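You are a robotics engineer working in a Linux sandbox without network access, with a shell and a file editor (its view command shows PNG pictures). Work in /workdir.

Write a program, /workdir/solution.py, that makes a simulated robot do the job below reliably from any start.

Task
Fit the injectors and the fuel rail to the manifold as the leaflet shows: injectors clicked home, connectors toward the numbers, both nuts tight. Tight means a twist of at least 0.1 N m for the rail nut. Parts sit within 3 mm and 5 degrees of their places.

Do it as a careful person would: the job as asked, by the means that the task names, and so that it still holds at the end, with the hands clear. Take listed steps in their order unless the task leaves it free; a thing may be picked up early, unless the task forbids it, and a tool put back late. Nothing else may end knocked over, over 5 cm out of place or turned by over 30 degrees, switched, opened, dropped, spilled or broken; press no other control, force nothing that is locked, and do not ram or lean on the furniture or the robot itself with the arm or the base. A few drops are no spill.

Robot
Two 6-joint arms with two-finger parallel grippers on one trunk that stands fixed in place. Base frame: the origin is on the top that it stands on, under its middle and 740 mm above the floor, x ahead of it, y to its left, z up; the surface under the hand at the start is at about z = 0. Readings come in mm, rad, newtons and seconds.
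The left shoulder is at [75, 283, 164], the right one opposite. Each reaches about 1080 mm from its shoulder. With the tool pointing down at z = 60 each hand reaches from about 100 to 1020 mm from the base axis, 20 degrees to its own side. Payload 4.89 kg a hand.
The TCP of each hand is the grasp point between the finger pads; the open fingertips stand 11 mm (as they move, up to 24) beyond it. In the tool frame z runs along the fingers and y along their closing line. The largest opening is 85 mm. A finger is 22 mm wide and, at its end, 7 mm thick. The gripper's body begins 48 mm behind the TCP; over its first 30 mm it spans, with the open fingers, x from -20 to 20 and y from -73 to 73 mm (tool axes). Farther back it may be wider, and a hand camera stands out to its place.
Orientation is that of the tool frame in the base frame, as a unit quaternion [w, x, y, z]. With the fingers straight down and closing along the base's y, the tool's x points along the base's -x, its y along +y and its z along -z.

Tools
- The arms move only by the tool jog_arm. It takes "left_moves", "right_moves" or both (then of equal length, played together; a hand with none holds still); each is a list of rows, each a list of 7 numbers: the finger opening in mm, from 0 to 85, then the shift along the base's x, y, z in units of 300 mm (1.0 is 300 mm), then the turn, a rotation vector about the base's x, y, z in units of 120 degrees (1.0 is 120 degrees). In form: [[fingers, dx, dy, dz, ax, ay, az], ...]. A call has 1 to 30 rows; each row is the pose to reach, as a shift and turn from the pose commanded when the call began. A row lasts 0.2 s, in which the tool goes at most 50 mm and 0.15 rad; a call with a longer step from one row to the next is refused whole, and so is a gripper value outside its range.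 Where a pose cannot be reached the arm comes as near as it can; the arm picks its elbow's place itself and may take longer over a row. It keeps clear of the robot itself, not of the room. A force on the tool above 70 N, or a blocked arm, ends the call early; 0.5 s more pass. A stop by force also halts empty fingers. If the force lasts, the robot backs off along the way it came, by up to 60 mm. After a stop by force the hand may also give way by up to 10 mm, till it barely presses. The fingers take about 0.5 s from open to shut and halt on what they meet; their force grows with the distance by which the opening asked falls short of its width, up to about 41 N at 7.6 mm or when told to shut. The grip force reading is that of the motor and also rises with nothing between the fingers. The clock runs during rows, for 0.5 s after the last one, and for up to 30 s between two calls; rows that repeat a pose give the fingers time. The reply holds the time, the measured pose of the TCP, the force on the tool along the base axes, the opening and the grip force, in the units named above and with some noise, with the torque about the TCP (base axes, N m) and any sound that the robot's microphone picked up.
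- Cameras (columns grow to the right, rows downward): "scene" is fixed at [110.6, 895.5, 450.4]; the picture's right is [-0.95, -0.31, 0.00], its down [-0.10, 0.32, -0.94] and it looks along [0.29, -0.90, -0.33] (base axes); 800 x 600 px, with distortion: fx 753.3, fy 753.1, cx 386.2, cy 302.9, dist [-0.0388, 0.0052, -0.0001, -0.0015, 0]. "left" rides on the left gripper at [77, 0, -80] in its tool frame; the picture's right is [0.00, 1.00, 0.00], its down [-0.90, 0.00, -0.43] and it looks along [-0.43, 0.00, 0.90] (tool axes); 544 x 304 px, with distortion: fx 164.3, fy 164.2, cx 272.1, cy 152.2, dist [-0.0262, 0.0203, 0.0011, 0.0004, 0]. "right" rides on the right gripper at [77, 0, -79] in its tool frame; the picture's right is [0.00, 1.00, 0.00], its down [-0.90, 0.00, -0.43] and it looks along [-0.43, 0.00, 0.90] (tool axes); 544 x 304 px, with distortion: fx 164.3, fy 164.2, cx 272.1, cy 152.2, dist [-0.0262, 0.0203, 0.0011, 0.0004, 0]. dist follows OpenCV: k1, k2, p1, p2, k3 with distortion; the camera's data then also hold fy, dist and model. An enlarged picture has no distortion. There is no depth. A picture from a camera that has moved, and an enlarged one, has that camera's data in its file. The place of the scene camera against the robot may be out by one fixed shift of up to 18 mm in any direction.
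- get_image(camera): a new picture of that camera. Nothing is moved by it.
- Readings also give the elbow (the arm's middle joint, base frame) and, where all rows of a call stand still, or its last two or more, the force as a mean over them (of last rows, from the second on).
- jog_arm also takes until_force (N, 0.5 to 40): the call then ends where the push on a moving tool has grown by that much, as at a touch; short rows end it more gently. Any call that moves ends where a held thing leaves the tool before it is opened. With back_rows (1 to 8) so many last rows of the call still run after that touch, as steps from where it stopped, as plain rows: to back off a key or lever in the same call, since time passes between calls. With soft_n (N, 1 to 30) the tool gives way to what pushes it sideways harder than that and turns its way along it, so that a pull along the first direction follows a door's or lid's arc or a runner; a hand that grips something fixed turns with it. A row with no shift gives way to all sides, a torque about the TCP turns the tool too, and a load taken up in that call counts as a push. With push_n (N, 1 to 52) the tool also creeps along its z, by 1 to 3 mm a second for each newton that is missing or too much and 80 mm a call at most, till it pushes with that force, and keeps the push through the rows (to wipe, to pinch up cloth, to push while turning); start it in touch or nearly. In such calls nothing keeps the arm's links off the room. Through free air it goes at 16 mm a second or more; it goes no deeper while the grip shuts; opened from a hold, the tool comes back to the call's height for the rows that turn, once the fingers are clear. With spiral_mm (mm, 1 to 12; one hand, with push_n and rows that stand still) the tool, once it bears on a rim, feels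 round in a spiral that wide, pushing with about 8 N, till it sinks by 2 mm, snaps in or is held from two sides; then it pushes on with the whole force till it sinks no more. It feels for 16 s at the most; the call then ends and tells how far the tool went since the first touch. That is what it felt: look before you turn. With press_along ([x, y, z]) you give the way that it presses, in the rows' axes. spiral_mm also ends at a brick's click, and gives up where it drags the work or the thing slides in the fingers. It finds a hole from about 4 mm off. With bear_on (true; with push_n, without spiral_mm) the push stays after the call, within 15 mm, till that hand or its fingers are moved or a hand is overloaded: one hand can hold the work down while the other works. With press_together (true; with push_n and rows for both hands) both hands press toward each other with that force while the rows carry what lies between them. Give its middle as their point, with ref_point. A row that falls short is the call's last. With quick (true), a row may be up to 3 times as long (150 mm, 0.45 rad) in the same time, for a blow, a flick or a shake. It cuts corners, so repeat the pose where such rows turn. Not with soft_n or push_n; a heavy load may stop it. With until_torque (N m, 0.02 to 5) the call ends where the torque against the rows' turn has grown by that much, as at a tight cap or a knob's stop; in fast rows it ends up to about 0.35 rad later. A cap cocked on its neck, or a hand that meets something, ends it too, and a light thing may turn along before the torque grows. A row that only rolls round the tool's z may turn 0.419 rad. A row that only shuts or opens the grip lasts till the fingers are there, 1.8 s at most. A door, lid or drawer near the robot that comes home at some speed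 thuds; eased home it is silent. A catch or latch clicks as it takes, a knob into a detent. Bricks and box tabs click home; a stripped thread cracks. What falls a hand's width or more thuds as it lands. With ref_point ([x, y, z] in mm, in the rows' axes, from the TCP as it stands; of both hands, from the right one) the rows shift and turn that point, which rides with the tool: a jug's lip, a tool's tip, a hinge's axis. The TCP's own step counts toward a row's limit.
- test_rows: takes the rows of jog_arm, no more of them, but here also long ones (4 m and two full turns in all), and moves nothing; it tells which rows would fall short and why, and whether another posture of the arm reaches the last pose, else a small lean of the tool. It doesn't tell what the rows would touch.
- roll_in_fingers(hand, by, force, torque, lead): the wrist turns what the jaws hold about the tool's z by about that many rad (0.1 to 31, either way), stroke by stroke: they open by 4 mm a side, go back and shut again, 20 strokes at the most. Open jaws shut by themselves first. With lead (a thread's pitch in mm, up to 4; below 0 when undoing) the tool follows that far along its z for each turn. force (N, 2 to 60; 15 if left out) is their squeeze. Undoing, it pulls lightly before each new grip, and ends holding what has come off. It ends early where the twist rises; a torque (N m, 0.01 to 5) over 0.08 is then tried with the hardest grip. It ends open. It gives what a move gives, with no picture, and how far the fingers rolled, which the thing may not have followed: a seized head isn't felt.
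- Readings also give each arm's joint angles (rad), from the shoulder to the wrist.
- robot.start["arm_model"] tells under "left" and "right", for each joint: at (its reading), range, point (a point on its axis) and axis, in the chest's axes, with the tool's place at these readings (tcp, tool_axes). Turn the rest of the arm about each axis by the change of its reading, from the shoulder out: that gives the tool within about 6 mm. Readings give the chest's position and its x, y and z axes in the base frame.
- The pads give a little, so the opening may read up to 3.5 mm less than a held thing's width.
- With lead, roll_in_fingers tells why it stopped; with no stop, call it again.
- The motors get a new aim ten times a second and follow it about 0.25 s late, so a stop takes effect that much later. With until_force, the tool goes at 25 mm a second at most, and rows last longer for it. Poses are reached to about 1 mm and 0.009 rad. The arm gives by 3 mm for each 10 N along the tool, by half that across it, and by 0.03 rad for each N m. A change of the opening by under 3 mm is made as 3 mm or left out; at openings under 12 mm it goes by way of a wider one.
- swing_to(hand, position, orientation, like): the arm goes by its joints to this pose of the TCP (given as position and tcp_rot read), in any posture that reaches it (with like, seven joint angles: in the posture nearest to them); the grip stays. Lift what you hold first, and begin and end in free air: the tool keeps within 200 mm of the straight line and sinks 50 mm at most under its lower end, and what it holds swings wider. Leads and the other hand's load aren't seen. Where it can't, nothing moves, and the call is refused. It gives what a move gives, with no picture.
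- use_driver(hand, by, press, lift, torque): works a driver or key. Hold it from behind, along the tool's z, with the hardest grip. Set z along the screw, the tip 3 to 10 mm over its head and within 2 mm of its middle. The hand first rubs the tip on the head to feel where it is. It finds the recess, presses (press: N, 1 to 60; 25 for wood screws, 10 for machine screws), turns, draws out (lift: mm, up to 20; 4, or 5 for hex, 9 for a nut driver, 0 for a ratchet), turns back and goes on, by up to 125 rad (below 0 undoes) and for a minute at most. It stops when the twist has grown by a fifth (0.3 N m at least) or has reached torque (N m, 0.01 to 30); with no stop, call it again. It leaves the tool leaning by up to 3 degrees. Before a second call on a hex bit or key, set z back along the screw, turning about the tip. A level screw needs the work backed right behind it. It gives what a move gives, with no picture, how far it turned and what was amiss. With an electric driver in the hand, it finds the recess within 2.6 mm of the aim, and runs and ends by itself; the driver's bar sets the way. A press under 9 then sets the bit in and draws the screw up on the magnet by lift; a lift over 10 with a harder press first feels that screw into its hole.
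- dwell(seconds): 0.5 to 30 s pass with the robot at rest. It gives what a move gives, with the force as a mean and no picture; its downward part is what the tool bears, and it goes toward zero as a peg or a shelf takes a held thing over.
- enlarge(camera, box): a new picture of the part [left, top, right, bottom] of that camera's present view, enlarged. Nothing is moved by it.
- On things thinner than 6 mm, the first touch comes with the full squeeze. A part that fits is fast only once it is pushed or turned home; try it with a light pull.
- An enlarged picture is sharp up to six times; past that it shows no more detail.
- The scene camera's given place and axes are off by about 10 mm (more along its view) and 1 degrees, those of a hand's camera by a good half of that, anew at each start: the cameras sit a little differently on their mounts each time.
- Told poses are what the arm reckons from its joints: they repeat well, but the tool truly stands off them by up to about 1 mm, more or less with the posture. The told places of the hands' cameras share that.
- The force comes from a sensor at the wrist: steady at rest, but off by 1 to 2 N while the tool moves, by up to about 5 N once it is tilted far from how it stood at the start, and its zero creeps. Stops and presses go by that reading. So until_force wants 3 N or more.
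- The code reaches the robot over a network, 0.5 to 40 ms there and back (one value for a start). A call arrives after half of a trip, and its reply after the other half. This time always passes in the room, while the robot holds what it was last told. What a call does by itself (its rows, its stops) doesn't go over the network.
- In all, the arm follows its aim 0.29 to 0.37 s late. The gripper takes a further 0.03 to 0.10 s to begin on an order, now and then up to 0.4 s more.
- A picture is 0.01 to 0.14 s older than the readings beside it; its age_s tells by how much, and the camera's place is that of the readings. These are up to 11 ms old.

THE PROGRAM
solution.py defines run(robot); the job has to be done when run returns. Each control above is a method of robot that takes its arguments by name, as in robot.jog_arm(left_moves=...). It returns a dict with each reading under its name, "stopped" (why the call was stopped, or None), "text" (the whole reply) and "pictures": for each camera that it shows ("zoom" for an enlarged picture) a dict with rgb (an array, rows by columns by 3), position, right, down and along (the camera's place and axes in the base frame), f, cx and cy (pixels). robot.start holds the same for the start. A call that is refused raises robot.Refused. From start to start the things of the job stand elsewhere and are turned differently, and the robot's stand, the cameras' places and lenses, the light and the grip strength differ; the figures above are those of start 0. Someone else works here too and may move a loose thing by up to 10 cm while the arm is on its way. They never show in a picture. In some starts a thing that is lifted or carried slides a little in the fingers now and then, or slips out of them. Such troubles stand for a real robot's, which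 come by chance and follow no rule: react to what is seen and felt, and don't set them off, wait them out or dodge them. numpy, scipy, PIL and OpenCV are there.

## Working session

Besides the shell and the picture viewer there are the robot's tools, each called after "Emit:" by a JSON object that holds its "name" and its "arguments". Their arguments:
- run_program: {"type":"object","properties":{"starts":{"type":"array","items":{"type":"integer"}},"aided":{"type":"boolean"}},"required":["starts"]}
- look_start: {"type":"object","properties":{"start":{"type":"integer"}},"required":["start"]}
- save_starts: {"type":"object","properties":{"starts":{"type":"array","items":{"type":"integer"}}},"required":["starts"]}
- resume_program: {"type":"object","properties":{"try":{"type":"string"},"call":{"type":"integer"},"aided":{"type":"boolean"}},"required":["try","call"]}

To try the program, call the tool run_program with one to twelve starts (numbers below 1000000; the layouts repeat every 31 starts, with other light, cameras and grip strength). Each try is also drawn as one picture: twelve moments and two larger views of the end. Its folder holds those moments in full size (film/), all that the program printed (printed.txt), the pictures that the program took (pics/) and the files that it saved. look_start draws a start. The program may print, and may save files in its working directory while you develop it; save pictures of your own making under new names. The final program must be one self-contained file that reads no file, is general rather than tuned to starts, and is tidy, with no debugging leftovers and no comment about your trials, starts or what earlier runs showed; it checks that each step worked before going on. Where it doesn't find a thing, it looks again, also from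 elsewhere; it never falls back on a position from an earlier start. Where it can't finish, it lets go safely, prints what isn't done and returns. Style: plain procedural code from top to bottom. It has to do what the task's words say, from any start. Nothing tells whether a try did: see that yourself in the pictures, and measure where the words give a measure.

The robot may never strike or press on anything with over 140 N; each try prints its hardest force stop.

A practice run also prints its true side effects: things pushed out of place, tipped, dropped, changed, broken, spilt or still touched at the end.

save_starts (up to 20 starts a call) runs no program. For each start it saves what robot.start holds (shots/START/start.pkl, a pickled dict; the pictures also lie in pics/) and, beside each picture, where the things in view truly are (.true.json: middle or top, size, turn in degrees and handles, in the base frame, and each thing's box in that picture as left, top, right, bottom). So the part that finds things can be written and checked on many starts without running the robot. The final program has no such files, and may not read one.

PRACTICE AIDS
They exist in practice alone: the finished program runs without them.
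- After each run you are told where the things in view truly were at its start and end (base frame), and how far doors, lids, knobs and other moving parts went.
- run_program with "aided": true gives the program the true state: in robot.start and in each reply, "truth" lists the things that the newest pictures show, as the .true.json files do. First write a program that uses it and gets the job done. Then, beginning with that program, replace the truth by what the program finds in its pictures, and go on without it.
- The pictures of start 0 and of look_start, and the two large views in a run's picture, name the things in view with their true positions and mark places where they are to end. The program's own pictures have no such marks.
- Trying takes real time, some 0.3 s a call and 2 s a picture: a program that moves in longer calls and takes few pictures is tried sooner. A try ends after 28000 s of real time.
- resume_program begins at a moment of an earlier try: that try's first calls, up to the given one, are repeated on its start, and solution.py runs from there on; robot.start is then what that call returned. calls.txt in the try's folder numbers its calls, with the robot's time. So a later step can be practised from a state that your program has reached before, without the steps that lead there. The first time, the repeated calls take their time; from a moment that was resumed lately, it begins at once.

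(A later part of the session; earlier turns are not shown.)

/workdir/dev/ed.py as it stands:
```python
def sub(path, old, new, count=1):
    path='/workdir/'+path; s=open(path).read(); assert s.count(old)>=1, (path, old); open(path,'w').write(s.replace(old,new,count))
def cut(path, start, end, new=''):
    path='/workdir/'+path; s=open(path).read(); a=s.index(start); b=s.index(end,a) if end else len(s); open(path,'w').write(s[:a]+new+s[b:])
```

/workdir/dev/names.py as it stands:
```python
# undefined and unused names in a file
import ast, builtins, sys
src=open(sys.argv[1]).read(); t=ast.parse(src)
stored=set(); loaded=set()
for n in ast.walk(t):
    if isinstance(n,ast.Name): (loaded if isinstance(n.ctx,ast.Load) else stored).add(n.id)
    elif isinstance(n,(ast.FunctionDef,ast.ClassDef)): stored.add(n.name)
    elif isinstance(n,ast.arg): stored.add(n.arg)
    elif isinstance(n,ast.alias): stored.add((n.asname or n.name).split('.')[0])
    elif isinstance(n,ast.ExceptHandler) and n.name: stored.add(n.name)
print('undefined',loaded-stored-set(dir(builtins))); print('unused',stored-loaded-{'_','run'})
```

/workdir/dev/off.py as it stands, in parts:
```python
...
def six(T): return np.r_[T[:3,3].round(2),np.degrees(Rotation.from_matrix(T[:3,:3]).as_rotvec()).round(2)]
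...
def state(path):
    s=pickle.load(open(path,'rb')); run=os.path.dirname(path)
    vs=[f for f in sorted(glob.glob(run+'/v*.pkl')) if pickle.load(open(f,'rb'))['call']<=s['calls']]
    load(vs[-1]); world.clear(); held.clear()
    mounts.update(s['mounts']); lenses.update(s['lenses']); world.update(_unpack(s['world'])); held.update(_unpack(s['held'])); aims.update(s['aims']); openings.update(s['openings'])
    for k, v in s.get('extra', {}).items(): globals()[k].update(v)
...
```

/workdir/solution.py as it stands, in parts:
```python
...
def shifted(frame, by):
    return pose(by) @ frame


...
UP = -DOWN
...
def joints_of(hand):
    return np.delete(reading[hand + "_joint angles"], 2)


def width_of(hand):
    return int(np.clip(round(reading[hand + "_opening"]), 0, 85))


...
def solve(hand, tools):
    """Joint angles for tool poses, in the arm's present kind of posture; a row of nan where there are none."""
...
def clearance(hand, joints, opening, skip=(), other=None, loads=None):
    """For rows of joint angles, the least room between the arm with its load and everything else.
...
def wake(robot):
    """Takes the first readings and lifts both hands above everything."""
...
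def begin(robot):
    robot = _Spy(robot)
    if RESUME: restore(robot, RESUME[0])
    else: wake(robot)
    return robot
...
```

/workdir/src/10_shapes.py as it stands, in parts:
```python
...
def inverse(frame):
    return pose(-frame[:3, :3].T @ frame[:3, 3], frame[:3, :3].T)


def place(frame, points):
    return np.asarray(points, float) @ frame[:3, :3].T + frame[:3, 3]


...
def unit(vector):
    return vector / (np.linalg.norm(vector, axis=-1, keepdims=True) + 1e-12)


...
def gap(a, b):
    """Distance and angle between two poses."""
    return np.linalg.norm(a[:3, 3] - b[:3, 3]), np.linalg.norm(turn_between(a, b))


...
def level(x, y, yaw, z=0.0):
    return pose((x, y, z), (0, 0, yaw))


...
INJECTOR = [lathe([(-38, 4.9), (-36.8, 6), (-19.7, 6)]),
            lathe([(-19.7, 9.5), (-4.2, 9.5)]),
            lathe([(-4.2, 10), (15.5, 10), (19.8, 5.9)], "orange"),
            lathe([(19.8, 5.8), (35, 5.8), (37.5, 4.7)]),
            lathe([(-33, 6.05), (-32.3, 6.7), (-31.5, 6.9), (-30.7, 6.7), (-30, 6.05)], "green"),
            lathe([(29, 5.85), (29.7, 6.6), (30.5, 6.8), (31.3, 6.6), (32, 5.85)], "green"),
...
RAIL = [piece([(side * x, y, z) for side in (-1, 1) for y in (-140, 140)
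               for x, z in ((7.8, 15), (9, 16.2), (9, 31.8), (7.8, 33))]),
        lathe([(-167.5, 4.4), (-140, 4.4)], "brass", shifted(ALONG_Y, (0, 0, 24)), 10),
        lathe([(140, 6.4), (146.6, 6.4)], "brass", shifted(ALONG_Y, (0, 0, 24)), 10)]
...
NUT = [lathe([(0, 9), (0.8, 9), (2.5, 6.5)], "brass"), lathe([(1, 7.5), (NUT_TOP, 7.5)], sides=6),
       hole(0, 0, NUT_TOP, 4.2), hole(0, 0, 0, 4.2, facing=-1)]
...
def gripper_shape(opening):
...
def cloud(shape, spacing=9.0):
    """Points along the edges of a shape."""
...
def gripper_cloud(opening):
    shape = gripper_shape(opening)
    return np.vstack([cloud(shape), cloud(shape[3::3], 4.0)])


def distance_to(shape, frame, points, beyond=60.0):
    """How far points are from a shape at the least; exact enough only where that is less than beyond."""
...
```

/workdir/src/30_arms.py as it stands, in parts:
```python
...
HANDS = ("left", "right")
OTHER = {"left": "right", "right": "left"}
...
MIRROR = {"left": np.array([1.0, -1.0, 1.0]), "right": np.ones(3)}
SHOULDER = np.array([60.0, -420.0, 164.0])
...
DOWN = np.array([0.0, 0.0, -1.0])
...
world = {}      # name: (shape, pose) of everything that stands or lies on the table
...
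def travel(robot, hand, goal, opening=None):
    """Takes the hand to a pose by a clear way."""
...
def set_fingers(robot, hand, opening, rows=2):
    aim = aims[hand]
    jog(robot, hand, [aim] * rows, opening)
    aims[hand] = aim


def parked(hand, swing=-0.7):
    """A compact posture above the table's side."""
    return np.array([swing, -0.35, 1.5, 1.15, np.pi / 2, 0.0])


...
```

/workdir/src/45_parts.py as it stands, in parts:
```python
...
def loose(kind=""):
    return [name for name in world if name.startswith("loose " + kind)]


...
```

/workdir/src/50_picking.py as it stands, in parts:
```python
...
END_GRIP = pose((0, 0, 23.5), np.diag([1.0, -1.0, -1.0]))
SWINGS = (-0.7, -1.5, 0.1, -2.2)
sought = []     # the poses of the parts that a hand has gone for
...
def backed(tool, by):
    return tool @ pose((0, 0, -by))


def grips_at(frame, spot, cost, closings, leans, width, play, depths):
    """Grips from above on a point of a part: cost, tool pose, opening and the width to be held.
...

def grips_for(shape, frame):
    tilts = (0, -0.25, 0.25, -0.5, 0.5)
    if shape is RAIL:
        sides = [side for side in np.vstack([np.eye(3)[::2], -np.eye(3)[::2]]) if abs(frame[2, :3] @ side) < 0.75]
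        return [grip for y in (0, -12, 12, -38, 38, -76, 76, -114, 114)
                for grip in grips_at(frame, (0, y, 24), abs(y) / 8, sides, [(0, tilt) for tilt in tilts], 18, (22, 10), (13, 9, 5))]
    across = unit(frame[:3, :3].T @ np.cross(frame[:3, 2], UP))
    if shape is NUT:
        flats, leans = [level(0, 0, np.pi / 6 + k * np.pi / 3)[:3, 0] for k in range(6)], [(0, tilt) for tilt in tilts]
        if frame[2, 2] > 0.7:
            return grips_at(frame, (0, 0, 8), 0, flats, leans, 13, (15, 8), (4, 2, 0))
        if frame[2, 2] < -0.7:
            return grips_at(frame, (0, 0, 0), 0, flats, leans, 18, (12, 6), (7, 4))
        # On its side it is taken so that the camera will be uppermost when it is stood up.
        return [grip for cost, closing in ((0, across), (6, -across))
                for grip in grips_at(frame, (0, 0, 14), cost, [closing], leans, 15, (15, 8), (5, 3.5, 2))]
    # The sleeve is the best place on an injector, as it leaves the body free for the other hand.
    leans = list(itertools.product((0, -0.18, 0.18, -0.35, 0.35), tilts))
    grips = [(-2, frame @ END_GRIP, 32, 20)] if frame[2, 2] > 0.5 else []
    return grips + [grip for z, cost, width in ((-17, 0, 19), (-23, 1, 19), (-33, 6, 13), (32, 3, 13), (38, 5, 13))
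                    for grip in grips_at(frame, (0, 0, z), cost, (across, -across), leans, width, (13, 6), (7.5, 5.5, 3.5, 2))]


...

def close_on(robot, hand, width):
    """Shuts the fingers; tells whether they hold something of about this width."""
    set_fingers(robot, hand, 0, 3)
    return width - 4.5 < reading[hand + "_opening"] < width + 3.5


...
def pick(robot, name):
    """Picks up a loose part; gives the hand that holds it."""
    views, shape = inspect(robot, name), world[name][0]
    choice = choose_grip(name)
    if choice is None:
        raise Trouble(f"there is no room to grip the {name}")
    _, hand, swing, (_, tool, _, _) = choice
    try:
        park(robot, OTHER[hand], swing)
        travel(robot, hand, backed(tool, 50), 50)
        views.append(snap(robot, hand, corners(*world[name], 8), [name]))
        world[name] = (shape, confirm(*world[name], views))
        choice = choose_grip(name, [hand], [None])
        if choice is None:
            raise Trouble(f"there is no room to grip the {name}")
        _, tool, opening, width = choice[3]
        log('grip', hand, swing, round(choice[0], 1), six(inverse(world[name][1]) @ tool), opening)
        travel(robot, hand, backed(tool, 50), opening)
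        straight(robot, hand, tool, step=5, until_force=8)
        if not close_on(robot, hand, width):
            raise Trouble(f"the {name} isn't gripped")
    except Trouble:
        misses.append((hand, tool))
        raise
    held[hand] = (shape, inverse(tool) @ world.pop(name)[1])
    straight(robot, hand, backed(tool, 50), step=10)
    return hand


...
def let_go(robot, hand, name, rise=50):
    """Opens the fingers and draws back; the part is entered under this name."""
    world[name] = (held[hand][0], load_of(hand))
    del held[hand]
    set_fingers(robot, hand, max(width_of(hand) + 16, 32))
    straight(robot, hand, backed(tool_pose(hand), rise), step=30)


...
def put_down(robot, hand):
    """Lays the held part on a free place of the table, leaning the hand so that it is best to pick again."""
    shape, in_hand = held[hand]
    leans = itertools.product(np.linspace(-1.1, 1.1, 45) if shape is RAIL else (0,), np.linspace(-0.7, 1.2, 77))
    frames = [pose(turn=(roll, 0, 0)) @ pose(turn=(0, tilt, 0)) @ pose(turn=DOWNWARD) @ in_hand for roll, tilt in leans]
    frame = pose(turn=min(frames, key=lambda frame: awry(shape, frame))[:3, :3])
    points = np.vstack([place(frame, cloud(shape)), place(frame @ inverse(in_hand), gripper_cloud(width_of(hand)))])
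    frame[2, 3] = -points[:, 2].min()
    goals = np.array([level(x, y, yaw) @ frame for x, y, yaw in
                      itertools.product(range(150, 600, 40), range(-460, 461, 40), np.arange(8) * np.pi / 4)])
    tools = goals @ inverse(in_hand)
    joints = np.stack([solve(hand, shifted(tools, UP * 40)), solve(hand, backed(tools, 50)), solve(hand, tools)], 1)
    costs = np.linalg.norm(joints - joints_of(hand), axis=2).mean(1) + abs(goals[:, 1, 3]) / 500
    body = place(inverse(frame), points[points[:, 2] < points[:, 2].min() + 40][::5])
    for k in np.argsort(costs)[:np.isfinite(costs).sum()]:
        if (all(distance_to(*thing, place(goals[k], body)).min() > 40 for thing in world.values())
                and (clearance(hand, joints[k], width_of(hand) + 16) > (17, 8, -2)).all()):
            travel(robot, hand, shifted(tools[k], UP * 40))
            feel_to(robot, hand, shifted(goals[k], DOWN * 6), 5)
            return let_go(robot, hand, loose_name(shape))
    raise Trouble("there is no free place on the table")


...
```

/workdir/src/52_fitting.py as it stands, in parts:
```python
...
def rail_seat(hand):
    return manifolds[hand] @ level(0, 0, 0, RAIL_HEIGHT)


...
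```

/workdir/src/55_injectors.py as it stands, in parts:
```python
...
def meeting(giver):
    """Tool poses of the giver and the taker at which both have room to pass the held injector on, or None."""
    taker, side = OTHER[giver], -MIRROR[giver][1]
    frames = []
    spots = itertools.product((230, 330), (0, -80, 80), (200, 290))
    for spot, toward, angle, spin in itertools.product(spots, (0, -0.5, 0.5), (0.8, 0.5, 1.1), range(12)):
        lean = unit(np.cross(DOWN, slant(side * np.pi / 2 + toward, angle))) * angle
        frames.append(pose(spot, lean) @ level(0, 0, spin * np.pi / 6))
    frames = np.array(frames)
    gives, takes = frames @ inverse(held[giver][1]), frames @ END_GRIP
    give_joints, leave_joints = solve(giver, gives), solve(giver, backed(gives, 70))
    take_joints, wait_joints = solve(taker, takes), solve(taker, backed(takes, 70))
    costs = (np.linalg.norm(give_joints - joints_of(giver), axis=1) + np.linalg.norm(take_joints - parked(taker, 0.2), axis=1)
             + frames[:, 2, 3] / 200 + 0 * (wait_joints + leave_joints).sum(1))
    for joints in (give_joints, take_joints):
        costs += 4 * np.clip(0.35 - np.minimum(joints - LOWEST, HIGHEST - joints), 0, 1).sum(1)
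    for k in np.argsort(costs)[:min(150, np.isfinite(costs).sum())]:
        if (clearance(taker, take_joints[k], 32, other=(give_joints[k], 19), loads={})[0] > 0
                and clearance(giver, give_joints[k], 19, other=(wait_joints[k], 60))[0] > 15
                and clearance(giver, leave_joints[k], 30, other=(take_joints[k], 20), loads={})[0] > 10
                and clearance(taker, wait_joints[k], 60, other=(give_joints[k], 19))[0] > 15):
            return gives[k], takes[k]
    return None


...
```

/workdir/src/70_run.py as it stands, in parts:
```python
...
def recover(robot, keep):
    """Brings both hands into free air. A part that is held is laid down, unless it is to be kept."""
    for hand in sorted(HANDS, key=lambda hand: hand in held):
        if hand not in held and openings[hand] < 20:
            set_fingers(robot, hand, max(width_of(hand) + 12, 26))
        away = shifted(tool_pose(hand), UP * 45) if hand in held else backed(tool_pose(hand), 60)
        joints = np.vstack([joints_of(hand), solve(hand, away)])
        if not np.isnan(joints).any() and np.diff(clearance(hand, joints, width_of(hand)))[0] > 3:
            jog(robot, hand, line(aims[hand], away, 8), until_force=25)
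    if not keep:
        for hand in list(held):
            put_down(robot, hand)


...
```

```bash
cd /workdir && cat > dev/final.sh <<'EOF'
#!/bin/bash
# final.sh : builds the clean solution.py
cd /workdir
cat src/[0-9]*.py | grep -vE "^\s*(log\(|checkpoint\(\)|steps = remaining\(steps\))" | sed 's/^    robot = begin(robot)$/    wake(robot)/' > solution.py
python3 -c "import solution" && wc -l solution.py && python3 dev/names.py solution.py
EOF
chmod +x dev/final.sh
python3 - <<'EOF'
import sys; sys.path.insert(0,'dev')
from ed import *
sub('src/50_picking.py', '''    joints = np.stack([solve(hand, shifted(tools, UP * 40)), solve(hand, backed(tools, 50)), solve(hand, tools)], 1)
    costs = np.linalg.norm(joints - joints_of(hand), axis=2).mean(1) + abs(goals[:, 1, 3]) / 500''','''    joints = np.stack([solve(hand, shifted(tools, UP * 40)), solve(hand, backed(tools, 50)), solve(hand, tools)], 1)
    costs = np.linalg.norm(joints - joints_of(hand), axis=2).mean(1) + abs(goals[:, 1, 3]) / 500''')
sub('src/50_picking.py', "(clearance(hand, joints[k], width_of(hand) + 16) > (17, 8, -2)).all()", "(clearance(hand, joints[k, :2], width_of(hand) + 16) > (17, 8)).all()")
EOF
dev/final.sh; for s in 1 2 3 4 11 12 16 18; do echo "== $s"; grep -E "INJECT|TROUBLE" runs/025_start$s/log.txt | sed 's/ r[0-9]*\]/]/' | awk '{k=$0; sub(/^\[[^]]*\] /,"",k); if (k!=p) print substr($0,1,170); p=k}' | head -14; done
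```

```text
1860 solution.py
undefined set()
unused set()
== 1
[c64 t153] TROUBLE the first injector the part has slipped out of the left hand
[c81 t189] INJECT drop INJECTOR [218.15  65.91  76.8   55.5  -47.83 -86.48] in manifold [-117.57   34.86   76.8    55.52  -47.78  -86.41]
[c83 t192] TROUBLE the first injector the part has slipped out of the right hand
[c110 t249] INJECT drop INJECTOR [ 304.04   -4.55  146.15   15.23    4.3  -124.09] in manifold [ -31.57  -35.48  146.15   15.23    4.31 -124.01]
[c112 t252] TROUBLE the first injector the part has slipped out of the right hand
[c293 t601] INJECT drop RAIL [406.46 -98.33 179.93  -0.17   0.17  55.34] in manifold [  70.98 -129.12  179.93   -0.17    0.17   55.42]
[c295 t604] TROUBLE the rail the part has slipped out of the right hand
[c309 t658] TROUBLE the rail the right hand stopped short: stopped in row 10 (right hand): the force on the tool changed by as much as was asked; the commanded pose now l
[c320 t694] TROUBLE the rail the left hand stopped short: stopped in row 1 (left hand): the force on the tool changed by as much as was asked; the commanded pose now lies
[c339 t726] TROUBLE the rail no rail is found
[c375 t830] TROUBLE the rail the rail had to be laid down to be gripped anew
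[c410 t904] INJECT drop NUT [371.45 106.27 165.35  -0.1   -0.06  60.25] in manifold [ 35.68  75.44 165.35  -0.1   -0.06  60.34]
[c412 t907] TROUBLE the first nut the part has slipped out of the right hand
[c420 t926] TROUBLE the first nut the loose nut 22 isn't where it was
== 2
[c59 t137] TROUBLE the first injector the part has moved
[c83 t193] INJECT drop INJECTOR [285.45  16.87 116.27   0.01  -0.24 179.79] in manifold [  -0.69 -114.18  116.27   -0.01    0.24 -179.99]
[c85 t196] TROUBLE the first injector the part has slipped out of the right hand
[c107 t255] TROUBLE the first injector the injector can't be passed on as it is held
[c176 t395] INJECT drop INJECTOR [299.22 168.04 222.58  43.35 -20.41 -54.94] in manifold [ 12.49  37.04 222.58  43.37 -20.32 -54.73]
[c178 t398] TROUBLE the second injector the part has slipped out of the left hand
[c199 t453] TROUBLE the second injector the injector can't be passed on as it is held
[c319 t680] INJECT drop RAIL [289.5  122.7  207.93  -0.16  -0.     2.59] in manifold [  2.95  -8.34 207.93  -0.16  -0.     2.82]
[c321 t684] TROUBLE the rail the part has slipped out of the right hand
[c346 t763] TROUBLE the rail there is no room to grip the loose rail 21
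[c369 t813] TROUBLE the rail no rail is found
[c432 t979] TROUBLE the rail there is no room to grip the loose rail 24
[c456 t1069] TROUBLE the rail the part has moved
[c466 t1114] TROUBLE the rail there is no free place on the table
== 3
[c68 t169] TROUBLE the first injector the injector can't be passed on as it is held
[c90 t220] INJECT drop INJECTOR [239.21  -4.29 192.88  28.85   8.88 -94.49] in manifold [-97.06 -33.61 192.88  28.88   8.84 -94.67]
[c92 t223] TROUBLE the first injector the part has slipped out of the right hand
[c119 t281] INJECT drop INJECTOR [301.   -84.   212.85  55.16  -4.77  87.21] in manifold [ -35.53 -113.52  212.85   55.12   -4.86   87.04]
[c121 t284] TROUBLE the first injector the part has slipped out of the right hand
[c305 t623] INJECT drop RAIL [ 369.02 -122.74  189.53   -0.24    0.08  -21.92] in manifold [  32.36 -152.48  189.53   -0.24    0.08  -22.11]
[c307 t626] TROUBLE the rail the part has slipped out of the right hand
[c314 t639] TROUBLE the rail the loose rail 21 isn't where it was
[c322 t663] TROUBLE the rail the part has moved
[c372 t797] TROUBLE the first nut the loose nut 22 isn't where it was
[c432 t1047] INJECT drop NUT [387.22 -47.41 221.75   0.13   0.13 110.52] in manifold [ 50.8  -77.22 221.75   0.13   0.13 110.33]
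[c434 t1050] TROUBLE the second nut the part has slipped out of the right hand
[c451 t1090] TROUBLE the second nut there is no free place on the table
[c451 t1090] TROUBLE clearing the hands there is no free place on the table
== 4
[c102 t214] INJECT drop INJECTOR [358.78 112.05 206.15  46.9  -29.44 -98.76] in manifold [ 22.85  81.71 206.15  46.89 -29.48 -98.84]
[c104 t216] TROUBLE the second injector the part has slipped out of the right hand
[c132 t285] INJECT drop INJECTOR [333.47 -86.32 183.46   2.71  -0.44 176.66] in manifold [  -2.74 -116.63  183.46    2.71   -0.44  176.58]
[c134 t288] TROUBLE the second injector the part has slipped out of the right hand
[c188 t444] TROUBLE the third injector the injector can't be passed on as it is held
[c277 t632] INJECT drop RAIL [380.55 -41.75 184.13  -0.08  -0.08  -3.73] in manifold [ 44.4  -72.12 184.13  -0.08  -0.08  -3.81]
[c279 t635] TROUBLE the rail the part has slipped out of the right hand
[c303 t685] TROUBLE the rail no rail is found
[c343 t806] TROUBLE the rail the loose rail 18 isn't where it was
[c364 t852] TROUBLE the rail no rail is found
[c389 t945] TROUBLE the rail there is no room to grip the loose rail 20
[c410 t987] TROUBLE the rail no rail is found
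[c435 t1070] TROUBLE the rail there is no room to grip the loose rail 22
[c466 t1175] TROUBLE the rail there is no room to grip the loose rail 23
== 11
[c111 t235] INJECT drop INJECTOR [ 284.27  167.51  117.36    0.14    0.36 -179.93] in manifold [ -0.45  38.3  117.36  -0.14  -0.36 180.  ]
[c113 t238] TROUBLE the second injector the part has slipped out of the left hand
[c130 t270] INJECT drop INJECTOR [ 285.05  166.6   117.     -0.18    0.   -179.89] in manifold [   0.33   37.39  117.     -0.18    0.   -179.96]
[c132 t273] TROUBLE the second injector the part has slipped out of the left hand
[c261 t526] INJECT drop RAIL [358.72  11.51 194.73   0.32   0.16  -9.08] in manifold [  73.8  -117.79  194.73    0.32    0.16   -9.15]
[c263 t529] TROUBLE the rail the part has slipped out of the right hand
[c321 t682] TROUBLE the first nut there is no free place on the table
[c321 t682] TROUBLE clearing the hands there is no free place on the table
== 12
[c97 t207] TROUBLE the second injector the part has moved
[c124 t282] INJECT drop INJECTOR [ 330.76  -32.71  165.24  -17.43  -22.   -156.87] in manifold [  -4.25  -63.55  165.24  -17.47  -21.99 -157.03]
[c126 t285] TROUBLE the second injector the part has slipped out of the left hand
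[c143 t330] INJECT drop INJECTOR [329.98  80.25 200.36 -62.08  14.78 -26.8 ] in manifold [ -4.71  49.41 200.36 -62.07  14.87 -26.94]
[c145 t333] TROUBLE the second injector the part has slipped out of the right hand
[c182 t421] TROUBLE the second injector the injector can't be passed on as it is held
[c193 t500] TROUBLE the second injector the loose injector 12 isn't gripped
[c274 t683] TROUBLE the fourth injector there is no room to grip the loose injector 12
[c304 t839] TROUBLE the fourth injector the right hand finds no place to look from
== 16
[c65 t143] TROUBLE the first injector the part has slipped out of the right hand
[c81 t179] INJECT drop INJECTOR [234.53 219.27 119.17  87.94  26.72 -11.73] in manifold [-101.51   88.11  119.17   87.9    26.82  -11.62]
[c83 t182] TROUBLE the first injector the part has slipped out of the right hand
[c102 t231] INJECT drop INJECTOR [296.51 -36.75 145.13  70.84  18.53  24.18] in manifold [ -38.9  -167.75  145.13   70.82   18.62   24.3 ]
[c104 t234] TROUBLE the first injector the part has slipped out of the left hand
[c172 t370] TROUBLE the second injector there is no room to grip the loose injector 9
[c186 t399] TROUBLE the second injector the injector can't be passed on as it is held
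[c235 t510] TROUBLE the third injector the injector can't be passed on as it is held
[c294 t638] TROUBLE the fourth injector there is no room to grip the loose injector 9
[c332 t733] TROUBLE the fourth injector there is no room to grip the loose injector 19
[c361 t793] TROUBLE the fourth injector the injector has turned in the hand
[c389 t844] INJECT drop RAIL [ 441.37 -182.13  177.53    0.18   -0.    -91.49] in manifold [ 106.32 -312.77  177.53    0.18    0.    -91.35]
[c391 t847] TROUBLE the rail the part has slipped out of the right hand
[c406 t880] TROUBLE the rail there is no free place on the table
== 18
[c96 t197] TROUBLE the second injector no clear way for the right arm
[c119 t254] INJECT drop INJECTOR [ 285.66  -33.9   116.91    0.02    0.37 -179.54] in manifold [   1.11 -113.94  116.91    0.02    0.37 -179.43]
[c121 t257] TROUBLE the second injector the part has slipped out of the right hand
[c140 t299] INJECT drop INJECTOR [ 230.48  -79.57  290.58    2.12   74.8  -105.75] in manifold [ -53.98 -159.7   290.58    2.05   74.78 -105.66]
[c142 t302] TROUBLE the second injector the part has slipped out of the left hand
[c291 t606] INJECT drop RAIL [361.88 -29.69 191.23  -0.32   0.16 -10.87] in manifold [  77.33 -109.58  191.23   -0.32    0.16  -10.77]
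[c293 t610] TROUBLE the rail the part has slipped out of the right hand
[c307 t642] TROUBLE the rail the loose rail 18 isn't gripped
[c350 t775] TROUBLE the rail the loose rail 20 isn't gripped
[c417 t977] TROUBLE the rail the loose rail 22 isn't gripped
[c485 t1170] TROUBLE the rail the loose rail 23 isn't gripped
[c511 t1251] TROUBLE clearing the hands no clear way for the left arm
```

```bash
cd /workdir && cat dev/t22.py dev/vn.py; for s in 2 4 12 16 18; do echo "== $s"; grep -B3 -E "TROUBLE.*(no room|isn't gripped)" runs/025_start$s/log.txt | grep confirm | cut -c1-200 | head -5; ls runs/025_start$s/state* | tr '\n' ' ' | sed "s#runs/025_start$s/state##g; s/.pkl//g"; echo; done
```

```text
# rail in awkward poses: single views, and inspect pairs
exec(open('/workdir/dev/off.py').read())
import time
def err(v,T):
    t=[t for t in v['z']['truth'] if 'fuel rail' in t['name']][0]
    return f"e{(np.array(t['centre'])-place(T,(19,-10.5,17))).round(0)} tilt {t['tilt']}/{np.degrees(np.arccos(T[2,2].clip(-1,1))):.0f}"
ims=[]
for a in sys.argv[1:]:
    r,ns=a.split(':'); vs=[]; t0=time.time()
    for n in ns.split(','):
        f=f'runs/{r}/v{int(n):03d}.pkl'; z=pickle.load(open(f,'rb')); vs.append(load(f,[n for n in z['world'] if n.startswith('loose') or (n=='leaflet' and 'start4' in r)])); world['leaflet']=(LEAFLET,shifted(world['leaflet'][1],(40*('start4' in r),0,0)))
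    T=spot_rail(vs[:1]); l=a+' '
    if T is None: print(l,'none'); ims.append(overlay(vs[0],[],1.15,a)); continue
    f=best_fit(RAIL,[T],vs[:1],FREE/30); l+=f"{f[1]:.2f} m{merit(RAIL,vs[:1],*f):.2f} "+err(vs[0],T)
    if len(vs)>1:
        f=best_fit(RAIL,[T],vs,freedom(RAIL,T)); l+=f" | {f[1]:.2f} m{merit(RAIL,vs,*f):.2f} {err(vs[1],f[0])}"
        g=best_fit(RAIL,any_poses(RAIL,vs,f[0]),vs,FREE/3); l+=f" | {g[1]:.2f} m{merit(RAIL,vs,*g):.2f} {err(vs[1],g[0])}"; T=g[0]
    ims.append(overlay(vs[-1],[(RAIL,T)],1.15,a))
    print(l,f"{time.time()-t0:.0f}s",flush=True)
sheet(ims,3)
# vn.py RUN call-from call-to : view numbers
import sys,glob,pickle
run=glob.glob('/workdir/runs/'+sys.argv[1]+'*')[0]
for f in sorted(glob.glob(run+'/v*.pkl')):
    z=pickle.load(open(f,'rb'))
    if int(sys.argv[2])<=z['call']<=int(sys.argv[3]): print(int(f[-7:-4]), z['call'], z['hand'][0], '/'.join(w for w in z['who'][-4:] if w not in('snap','look')), end='; ')
== 2
[c346 t763 r875] confirm [520.37  83.54  -0.    -0.     0.     2.65] 0.79 0.75 [-0.  0. -0. -0.  0.  0.] T-me [-302.8  -16.9   53. ] yaw -14.0 tilt 97/0
[c350 t770 r885] confirm [520.7   83.07  -0.    -0.    -0.     2.69] 0.79 0.77 [ 0.   -0.01 -0.   -0.    0.   -0.  ] T-me [-303.2  -16.5   53. ] yaw -14.0 tilt 97/0
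[c432 t979 r1144] confirm [537.54 203.8   11.66   1.52 -65.24   2.36] 0.6 0.59 [ 0.24  0.02 -0.15  0.05 -1.09 -0.04] T-me [-293.6 -136.    34. ] yaw -14.0 tilt 97/65
0050 0059 0085 0107 0164 0178 0199 0233 0269 0307 0321 0346 0350 0369 0389 0408 0432 0456 0466 0467 0468 
== 4
[c389 t945 r1136] confirm [ 568.74  -86.97   31.73   16.41 -175.64    0.89] 0.75 0.79 [-0.15  0.02  0.22  0.08  0.23  0.04] T-me [-1.  -0.9  1. ] yaw -80.0 tilt 180/176
[c393 t955 r1154] confirm [ 567.36  -87.59   33.34   16.75 -178.83   -0.59] 0.71 0.7 [ 0.4  -0.13 -0.48 -0.23 -0.78 -0.03] T-me [-0.5 -0.7  0.6] yaw -80.0 tilt 180/179
[c435 t1070 r1329] confirm [566.92 -87.75  33.45 -16.63 178.81   1.16] 0.7 0.71 [ 0.09 -0.09 -0.19 -0.07 -0.16  0.  ] T-me [-0.3 -0.7  0.8] yaw -80.0 tilt 180/179
[c439 t1087 r1360] confirm [566.75 -87.69  34.17 -16.54 178.35   1.08] 0.68 0.74 [ 0.02 -0.   -0.   -0.    0.   -0.01] T-me [-0.3 -0.7  0.2] yaw -80.0 tilt 180/179
[c443 t1105 r1382] confirm [566.47 -88.12  34.49 -16.68 178.16   1.49] 0.68 0.67 [ 0.33 -0.07 -0.39 -0.13 -0.55  0.01] T-me [-0.  -0.3  0. ] yaw -80.0 tilt 180/179
0050 0088 0104 0134 0173 0188 0226 0265 0279 0303 0322 0343 0364 0389 0393 0410 0435 0439 0443 0466 0470 0474 0475 
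== 12
[c190 t489 r545] confirm [ 59.83 321.07   9.97 -48.82  90.2  -85.54] 0.85 0.86 [ 0.18 -0.16 -0.09 -0.26  0.13  0.51] T-me [-0.6  0.1 -0.3] yaw 62.0 tilt 90/90
[c274 t683 r766] confirm [ 48.82 302.32  10.01 -61.98  73.45 -65.09] 0.87 0.88 [-0.    0.01 -0.   -0.01 -0.   -0.04] T-me [-1.6 -0.4 -0.1] yaw 89.0 tilt 90/89
[c279 t719 r868] confirm [ 48.82 302.37   9.92 -66.49  70.93 -69.26] 0.83 0.77 [-0.    0.01  0.01 -0.02 -0.01 -0.84] T-me [-1.6 -0.4 -0.7] yaw 89.0 tilt 90/89
[c283 t752 r973] confirm [ 48.5  302.21   9.65 -66.73  70.79 -69.56] 0.83 0.88 [-0.04  0.26 -0.02 -0.12 -0.05 -2.48] T-me [-1.3 -0.2 -0.4] yaw 89.0 tilt 90/89
0052 0089 0097 0126 0145 0182 0193 0234 0269 0274 0279 0283 0304 0324 0344 
== 16
[c172 t370 r376] confirm [  70.83    4.06    9.6   -24.96 -118.7   121.17] 0.71 0.66 [ 0.   -0.   -0.01 -0.11  0.04 -0.67] T-me [-0.2  0.8  0.1] yaw -18.0 tilt 90/90
[c294 t638 r712] confirm [  71.17    4.17   10.17  -23.38 -117.83  121.1 ] 0.79 0.73 [-0.   -0.02 -0.02 -0.06  0.01  1.17] T-me [-0.5  0.7 -0.6] yaw -18.0 tilt 90/89
[c298 t645 r727] confirm [  71.07    4.38   10.51  -20.8  -117.48  119.79] 0.76 0.81 [ 0.   -0.01  0.    0.03 -0.01 -0.83] T-me [-0.4  0.5 -1.2] yaw -18.0 tilt 90/89
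[c302 t654 r742] confirm [  70.74    4.42    9.88  -22.96 -117.98  120.1 ] 0.86 0.82 [-0.04 -0.05  0.05  0.13 -0.04 -4.03] T-me [-0.1  0.4 -0.4] yaw -18.0 tilt 90/90
[c304 t662 r748] confirm [  70.67    4.33   10.01  -22.53 -117.88  119.98] 0.84 0.8 [ 0.03 -0.13  0.1   0.04 -0.05 -0.33] T-me [-0.   0.5 -0.6] yaw -18.0 tilt 90/90
0052 0065 0083 0104 0167 0172 0186 0219 0235 0252 0289 0294 0298 0304 0332 0361 0377 0391 0406 
== 18
[c304 t636 r670] confirm [ 500.06  -51.91   33.52   10.33 -179.56   -0.21] 0.87 0.76 [-0.55 -0.24  0.27 -0.28  0.81 -0.1 ] T-me [-0.3 -0.5  0.5] yaw -84.0 tilt 180/180
[c316 t670 r713] confirm [ 499.63  -52.14   33.55   10.27 -178.9    -0.17] 0.77 0.73 [ 0.13 -0.06 -0.27  0.04  0.02  0.02] T-me [ 0.3 -0.3  0.2] yaw -83.0 tilt 180/179
[c347 t770 r869] confirm [ 500.    -52.03   32.6    10.58 -179.42   -0.49] 0.79 0.68 [-0.16  0.16  0.39 -0.05  0.09 -0.03] T-me [ 0.7 -0.4  1.4] yaw -83.0 tilt 180/180
[c359 t803 r922] confirm [ 499.64  -52.12   33.45   10.13 -179.04   -0.22] 0.79 0.82 [ 0.12 -0.05 -0.38  0.01 -0.16  0.02] T-me [ 0.3 -0.3  0.4] yaw -83.0 tilt 180/179
[c372 t850 r992] confirm [ 499.84  -51.58   34.15   10.52 -178.56    0.14] 0.7 0.74 [ 0.15 -0.   -0.57  0.24  0.74  0.02] T-me [ 0.1 -0.7 -0.5] yaw -83.0 tilt 180/179
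0052 0090 0096 0121 0142 0205 0240 0279 0293 0307 0319 0350 0362 0375 0387 0417 0429 0441 0453 0485 0497 0510 0511 0516 
```

```bash
cd /workdir && python3 - <<'EOF'
import sys; sys.path.insert(0,'dev')
from ed import *
cut('src/50_picking.py', 'def grips_for(shape, frame):', 'def close_on(', '''def grips_for(shape, frame, wide):
    """The grips on a part; wide adds those that lean far or are off its middle."""
    tilts = (0, -0.25, 0.25, -0.5, 0.5) + wide * (-0.8, 0.8, -1.1, 1.1)
    if shape is RAIL:
        sides = [side for side in np.vstack([np.eye(3)[::2], -np.eye(3)[::2]]) if abs(frame[2, :3] @ side) < 0.8]
        leans = list(itertools.product((0,) + wide * (-0.3, 0.3), tilts[:5]))
        return [grip for y in (0, -12, 12) + wide * (-38, 38, -62, 62, -76, 76, -90, 90, -114, 114, -135, 135)
                for grip in grips_at(frame, (0, y, 24), abs(y) / 8, sides, leans, 18, (22, 10), (13, 8, 4))]
    across = unit(frame[:3, :3].T @ np.cross(frame[:3, 2], UP))
    if shape is NUT:
        flats, leans = [level(0, 0, np.pi / 6 + k * np.pi / 3)[:3, 0] for k in range(6)], [(0, tilt) for tilt in tilts]
        if frame[2, 2] > 0.7:
            return grips_at(frame, (0, 0, 8), 0, flats, leans, 13, (15, 8), (4, 2, 0, -2))
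        if frame[2, 2] < -0.7:
            return grips_at(frame, (0, 0, 0), 0, flats, leans, 18, (12, 6), (7, 4, 2))
        # On its side it is taken so that the camera will be uppermost when it is stood up.
        return [grip for cost, closing in ((0, across), (6, -across))
                for grip in grips_at(frame, (0, 0, 14), cost, [closing], leans, 15, (15, 8), (5, 3.5, 2))]
    # The sleeve is the best place on an injector, as it leaves the body free for the other hand.
    leans = list(itertools.product((0, -0.18, 0.18, -0.35, 0.35) + wide * (-0.55, 0.55, -0.8, 0.8), tilts))
    grips = [(-2, frame @ END_GRIP, 32, 20)] if frame[2, 2] > 0.5 else []
    return grips + [grip for z, cost, width in ((-17, 0, 19), (-23, 1, 19), (-33, 6, 13), (32, 3, 13), (38, 5, 13))
                    for grip in grips_at(frame, (0, 0, z), cost, (across, -across), leans, width, (13, 6), (7.5, 5.5, 3.5, 2))]


def choose_grip(name, hands=HANDS, swings=SWINGS, wide=False):
    """The best grip on a part that has room: its cost, its hand, how the other arm is parked, and the grip; or None."""
    options, (shape, frame) = [], world[name]
    near = [thing for thing in world.values() if distance_to(*thing, frame[None, :3, 3], 150)[0] < 150]
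    grips = grips_for(shape, frame, wide)
    for hand in hands:
        ways = solve(hand, [backed(grip[1], by) for grip in grips for by in (0, 4, 12, 25, 50)]).reshape(-1, 5, 6)
        extras = np.zeros(len(grips))
        if shape is RAIL and frame[2, 2] > 0.85:
            extras = 20 * np.isnan(solve(hand, [rail_seat(hand) @ inverse(frame) @ grip[1] for grip in grips])).any(1)
        for grip, way, extra in zip(grips, ways, extras):
            if not np.isnan(way).any():
                cost = (grip[0] + extra + 0.3 * abs(way[0, 5]) + 0.15 * abs(way[0, 5] - joints_of(hand)[5])
                        + abs(grip[1][1, 3] - SHOULDER[1] * MIRROR[hand][1]) / 1000)
                cost += sum(3 + 3 * (gap(tool, grip[1])[1] < 0.4) for side, tool in misses
                            if side == hand and gap(tool, grip[1])[0] < 50)
                options.append((cost, hand, way, grip))
    best = None
    for cost, hand, way, grip in sorted(options, key=lambda option: option[0]):
        if best and cost >= best[0]:
            break
        fingers, shut = (place(grip[1], gripper_cloud(opening)) for opening in grip[2:])
        if any(distance_to(*thing, fingers, 5).min() < 0.7 for thing in near):
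            continue
        if shape is RAIL and distance_to(RAIL[1:], frame, shut, 5).min() < 0:
            continue
        if shape is INJECTOR and grip[0] >= 0:
            cost += 6 * (distance_to(gripper_shape(32), frame @ END_GRIP, shut, 5).min() < 3)
        for swing in swings:
            room = clearance(hand, way, grip[2], other=None if swing is None else (parked(OTHER[hand], swing), 60))
            if room.min() > 0.7 and room[-1] > 6:
                cost += max(0, 4.5 - room[1:].min())
                if not best or cost < best[0]:
                    best = (cost, hand, swing, grip)
                break
    return best if wide or (best and best[0] < 9) else choose_grip(name, hands, swings, True)


''')
EOF
cat > dev/t23.py <<'EOF'
# choose_grip at saved moments: RUN:call
exec(open('/workdir/dev/off.py').read())
import time
for a in sys.argv[1:]:
    r,c=a.split(':'); state(f'runs/{r}/state{int(c):04d}.pkl')
    for name in loose():
        if 'nut' in name and 'nut' not in os.environ.get('K',''): continue
        t0=time.time(); ch=choose_grip(name)
        print(a,name,six(world[name][1]).round(0), ch and (round(ch[0],1),ch[1],ch[2],six(inverse(world[name][1])@ch[3][1]).round(0),ch[3][2:]), f'{time.time()-t0:.1f}s',flush=True)
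EOF
python3 dev/t23.py 025_start4:393 025_start12:279 025_start16:172 025_start16:298 025_start18:307
```

```text
025_start4:393 loose injector 19 [779. -22.  13. -64.  72. -64.] (np.float64(11.4), 'right', -0.7, array([  1., -18.,  37., -83.,  78.,  64.]), (26, 13)) 31.3s
025_start4:393 loose rail 20 [ 567.  -88.   33.   17. -179.   -1.] (np.float64(26.7), 'right', -0.7, array([   0., -140.,    4.,  -11.,  -11.,  -90.]), (40, 18)) 0.3s
025_start12:279 loose rail 0 [ 439. -332.    0.   -0.   -0. -120.] (np.float64(0.5), 'right', -0.7, array([   0.,    0.,   35.,  127., -127.,    0.]), (40, 18)) 0.0s
025_start12:279 loose injector 12 [ 49. 302.  10. -66.  71. -69.] None 33.0s
025_start16:172 loose rail 0 [ 442. -181.    0.   -0.   -0.  -91.] (np.float64(0.5), 'right', -0.7, array([   0.,    0.,   35.,  127., -127.,    0.]), (40, 18)) 0.0s
025_start16:172 loose injector 9 [  71.    4.   10.  -25. -119.  121.] None 1.0s
025_start16:172 loose injector 10 [ 54. -63.  12.  67.  69.  62.] (np.float64(10.5), 'right', -0.7, array([ -2.,  16.,  36.,  75.,  83., -58.]), (26, 13)) 4.7s
025_start16:172 loose injector 12 [192. 451.  13.  85.  31.  19.] (np.float64(11.2), 'right', 0.1, array([ -2.,  16.,  36.,  86., -75.,  67.]), (26, 13)) 35.4s
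025_start16:298 loose rail 0 [ 442. -181.    0.   -0.   -0.  -91.] (np.float64(0.4), 'right', -0.7, array([   0.,    0.,   35.,  127., -127.,    0.]), (40, 18)) 0.0s
025_start16:298 loose injector 9 [  71.    4.   11.  -21. -117.  120.] (np.float64(7.2), 'right', -1.5, array([ -1., -16., -39., -36., -35., -87.]), (32, 19)) 0.9s
025_start18:307 loose rail 18 [ 500.  -52.   34.   10. -180.   -0.] (np.float64(17.4), 'right', -0.7, array([  -0., -114.,    8.,    0.,    0.,  -90.]), (40, 18)) 0.2s
```

```bash
cd /workdir && python3 dev/vn.py 025_start18 296 307; echo; python3 dev/vn.py 025_start4 384 393; echo; python3 dev/vn.py 025_start12 270 279; echo;  python3 dev/vn.py 025_start2 322 346; cat dev/mshow.py
```

```text
92 297 r look_around/scan; 93 300 r pick/inspect; 94 302 r pick/inspect; 95 304 r fetch_upright/fetch/pick; 
128 387 l pick/inspect; 129 389 l pick/inspect; 130 391 l pick/inspect; 131 393 l pick/inspect; 
85 272 r pick/inspect; 86 274 r pick/inspect; 87 277 r pick/inspect; 88 279 r pick/inspect; 
99 325 l look_around/scan; 100 327 l survey/scan; 101 329 l survey/scan; 102 331 l survey/scan; 103 333 l survey/scan; 104 336 r survey/scan; 105 338 r survey/scan; 106 340 r survey/scan; 107 342 r survey/scan; 108 344 r pick/inspect; 109 346 r pick/inspect; # mshow.py cols scale RUN:n ... : plain views with brass patches marked
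exec(open('/workdir/dev/off.py').read())
ims=[]
for a in sys.argv[3:]:
    r,n=a.split(':'); v=load(f'runs/{r}/v{int(n):03d}.pkl','loose'); sc=float(sys.argv[2])
    im=overlay(v,[],sc,f"{r[4:]} {n} c{v['z']['call']}")
    for p,area,l in patches(v,RAIL): cv2.circle(im,tuple((p*sc).astype(int)),12,(0,0,255),1)
    ims.append(im)
sheet(ims,int(sys.argv[1]))
```

```bash
cd /workdir && python3 dev/mshow.py 2 1.1 025_start18:93 025_start4:128 025_start12:85 025_start2:99
```

```text
(no output)
```

View /workdir/pics/a.png

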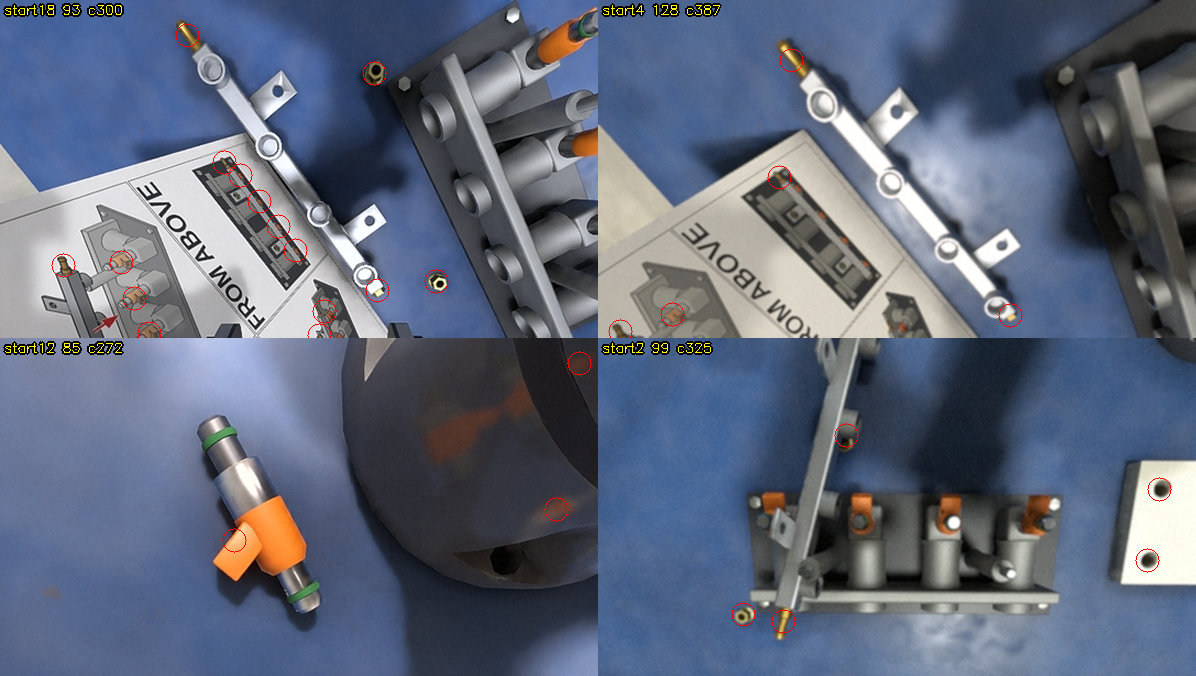

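```bash
cd /workdir && python3 - <<'EOF'
import sys; sys.path.insert(0,'dev')
from ed import *
f='src/50_picking.py'
sub(f, '''        leans = list(itertools.product((0,) + wide * (-0.3, 0.3), tilts[:5]))
        return [grip for y in (0, -12, 12) + wide * (-38, 38, -62, 62, -76, 76, -90, 90, -114, 114, -135, 135)
                for grip in grips_at(frame, (0, y, 24), abs(y) / 8, sides, leans, 18, (22, 10), (13, 8, 4))]
    across = unit(frame[:3, :3].T @ np.cross(frame[:3, 2], UP))
    if shape is NUT:
        flats, leans = [level(0, 0, np.pi / 6 + k * np.pi / 3)[:3, 0] for k in range(6)], [(0, tilt) for tilt in tilts]
''','''        return [grip for y in (0, -12, 12) + wide * (-38, 38, -62, 62, -76, 76, -90, 90, -114, 114, -135, 135)
                for grip in grips_at(frame, (0, y, 24), abs(y) / 8, sides, leans, 18, (22, 10, 5), (13, 8, 4, 1))]
    across = unit(frame[:3, :3].T @ np.cross(frame[:3, 2], UP))
    if shape is NUT:
        flats = [level(0, 0, np.pi / 6 + k * np.pi / 3)[:3, 0] for k in range(6)]
''')
sub(f, '''wide * (-0.8, 0.8, -1.1, 1.1)
''','''wide * (-0.8, 0.8, -1.1, 1.1)
    leans = [(0, tilt) for tilt in tilts]
''')
sub(f, '''    # The sleeve is the best place on an injector, as it leaves the body free for the other hand.
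    leans = list(itertools.product((0, -0.18, 0.18, -0.35, 0.35) + wide * (-0.55, 0.55, -0.8, 0.8), tilts))
    grips = [(-2, frame @ END_GRIP, 32, 20)] if frame[2, 2] > 0.5 else []
''','''    grips = [(-2, frame @ END_GRIP, 32, 20)] if frame[2, 2] > 0.5 else []
    if wide and abs(frame[2, 2]) < 0.5:
        grips += grips_at(frame, (0, 0, 0), 12, (UP, DOWN), leans, 75, (10,), (6, 3, 0))
    # The sleeve is the best place on an injector, as it leaves the body free for the other hand.
    leans = list(itertools.product((0, -0.18, 0.18, -0.35, 0.35) + wide * (-0.55, 0.55), tilts))
''')
sub(f, '''        if shape is RAIL and distance_to(RAIL[1:], frame, shut, 5).min() < 0:
''','''        if shape is RAIL and distance_to(gripper_shape(18), grip[1], place(frame, RAIL_FITTINGS), 5).min() < -0.5:
''')
sub(f, 'SWINGS = (', 'RAIL_FITTINGS = cloud(RAIL[1:], 4.0)\nSWINGS = (')
sub(f, "set_fingers(robot, hand, max(width_of(hand) + 16, 32))", "set_fingers(robot, hand, np.clip(width_of(hand) + 16, 32, 85))")
sub('src/70_run.py', "set_fingers(robot, hand, max(width_of(hand) + 12, 26))", "set_fingers(robot, hand, np.clip(width_of(hand) + 12, 26, 85))")
sub(f, "travel(robot, hand, backed(tool, 50), 50)", "travel(robot, hand, backed(tool, 50), max(opening, 50))")
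sub(f, "_, hand, swing, (_, tool, _, _) = choice", "_, hand, swing, (_, tool, opening, _) = choice")
f='src/55_injectors.py'
sub(f, "other=(give_joints[k], 19), loads={})[0] > 0", "other=(give_joints[k], width), loads={})[0] > 0")
sub(f, "clearance(giver, give_joints[k], 19,", "clearance(giver, give_joints[k], width,")
sub(f, "other=(give_joints[k], 19))[0] > 15", "other=(give_joints[k], width))[0] > 15")
sub(f, "taker, side = OTHER[giver], -MIRROR[giver][1]", "taker, side, width = OTHER[giver], -MIRROR[giver][1], width_of(giver)")
EOF
grep -h "both " runs/023*/log.txt | awk '{print $NF}' | sort | uniq -c | head -30; python3 dev/t23.py 025_start12:279 025_start16:172 025_start18:307
```

```text
      1 17.9
      3 18.4
      1 18.5
      7 18.7
     29 18.8
      7 18.9
025_start12:279 loose rail 0 [ 439. -332.    0.   -0.   -0. -120.] (np.float64(0.5), 'right', -0.7, array([   0.,    0.,   35.,  127., -127.,    0.]), (40, 18)) 0.1s
025_start12:279 loose injector 12 [ 49. 302.  10. -66.  71. -69.] (np.float64(21.6), 'left', -0.7, array([   8.,   -9.,   -0.,   41., -102., -102.]), (85, 75)) 33.4s
025_start16:172 loose rail 0 [ 442. -181.    0.   -0.   -0.  -91.] (np.float64(0.5), 'right', -0.7, array([   0.,    0.,   35.,  127., -127.,    0.]), (40, 18)) 0.1s
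025_start16:172 loose injector 9 [  71.    4.   10.  -25. -119.  121.] None 1.0s
025_start16:172 loose injector 10 [ 54. -63.  12.  67.  69.  62.] (np.float64(10.5), 'right', -0.7, array([ -2.,  16.,  36.,  75.,  83., -58.]), (26, 13)) 4.5s
025_start16:172 loose injector 12 [192. 451.  13.  85.  31.  19.] (np.float64(11.2), 'right', 0.1, array([ -2.,  16.,  36.,  86., -75.,  67.]), (26, 13)) 32.9s
025_start18:307 loose rail 18 [ 500.  -52.   34.   10. -180.   -0.] (np.float64(20.1), 'right', -0.7, array([  -0., -135.,    8.,    0.,    0.,  -90.]), (40, 18)) 0.4s
```

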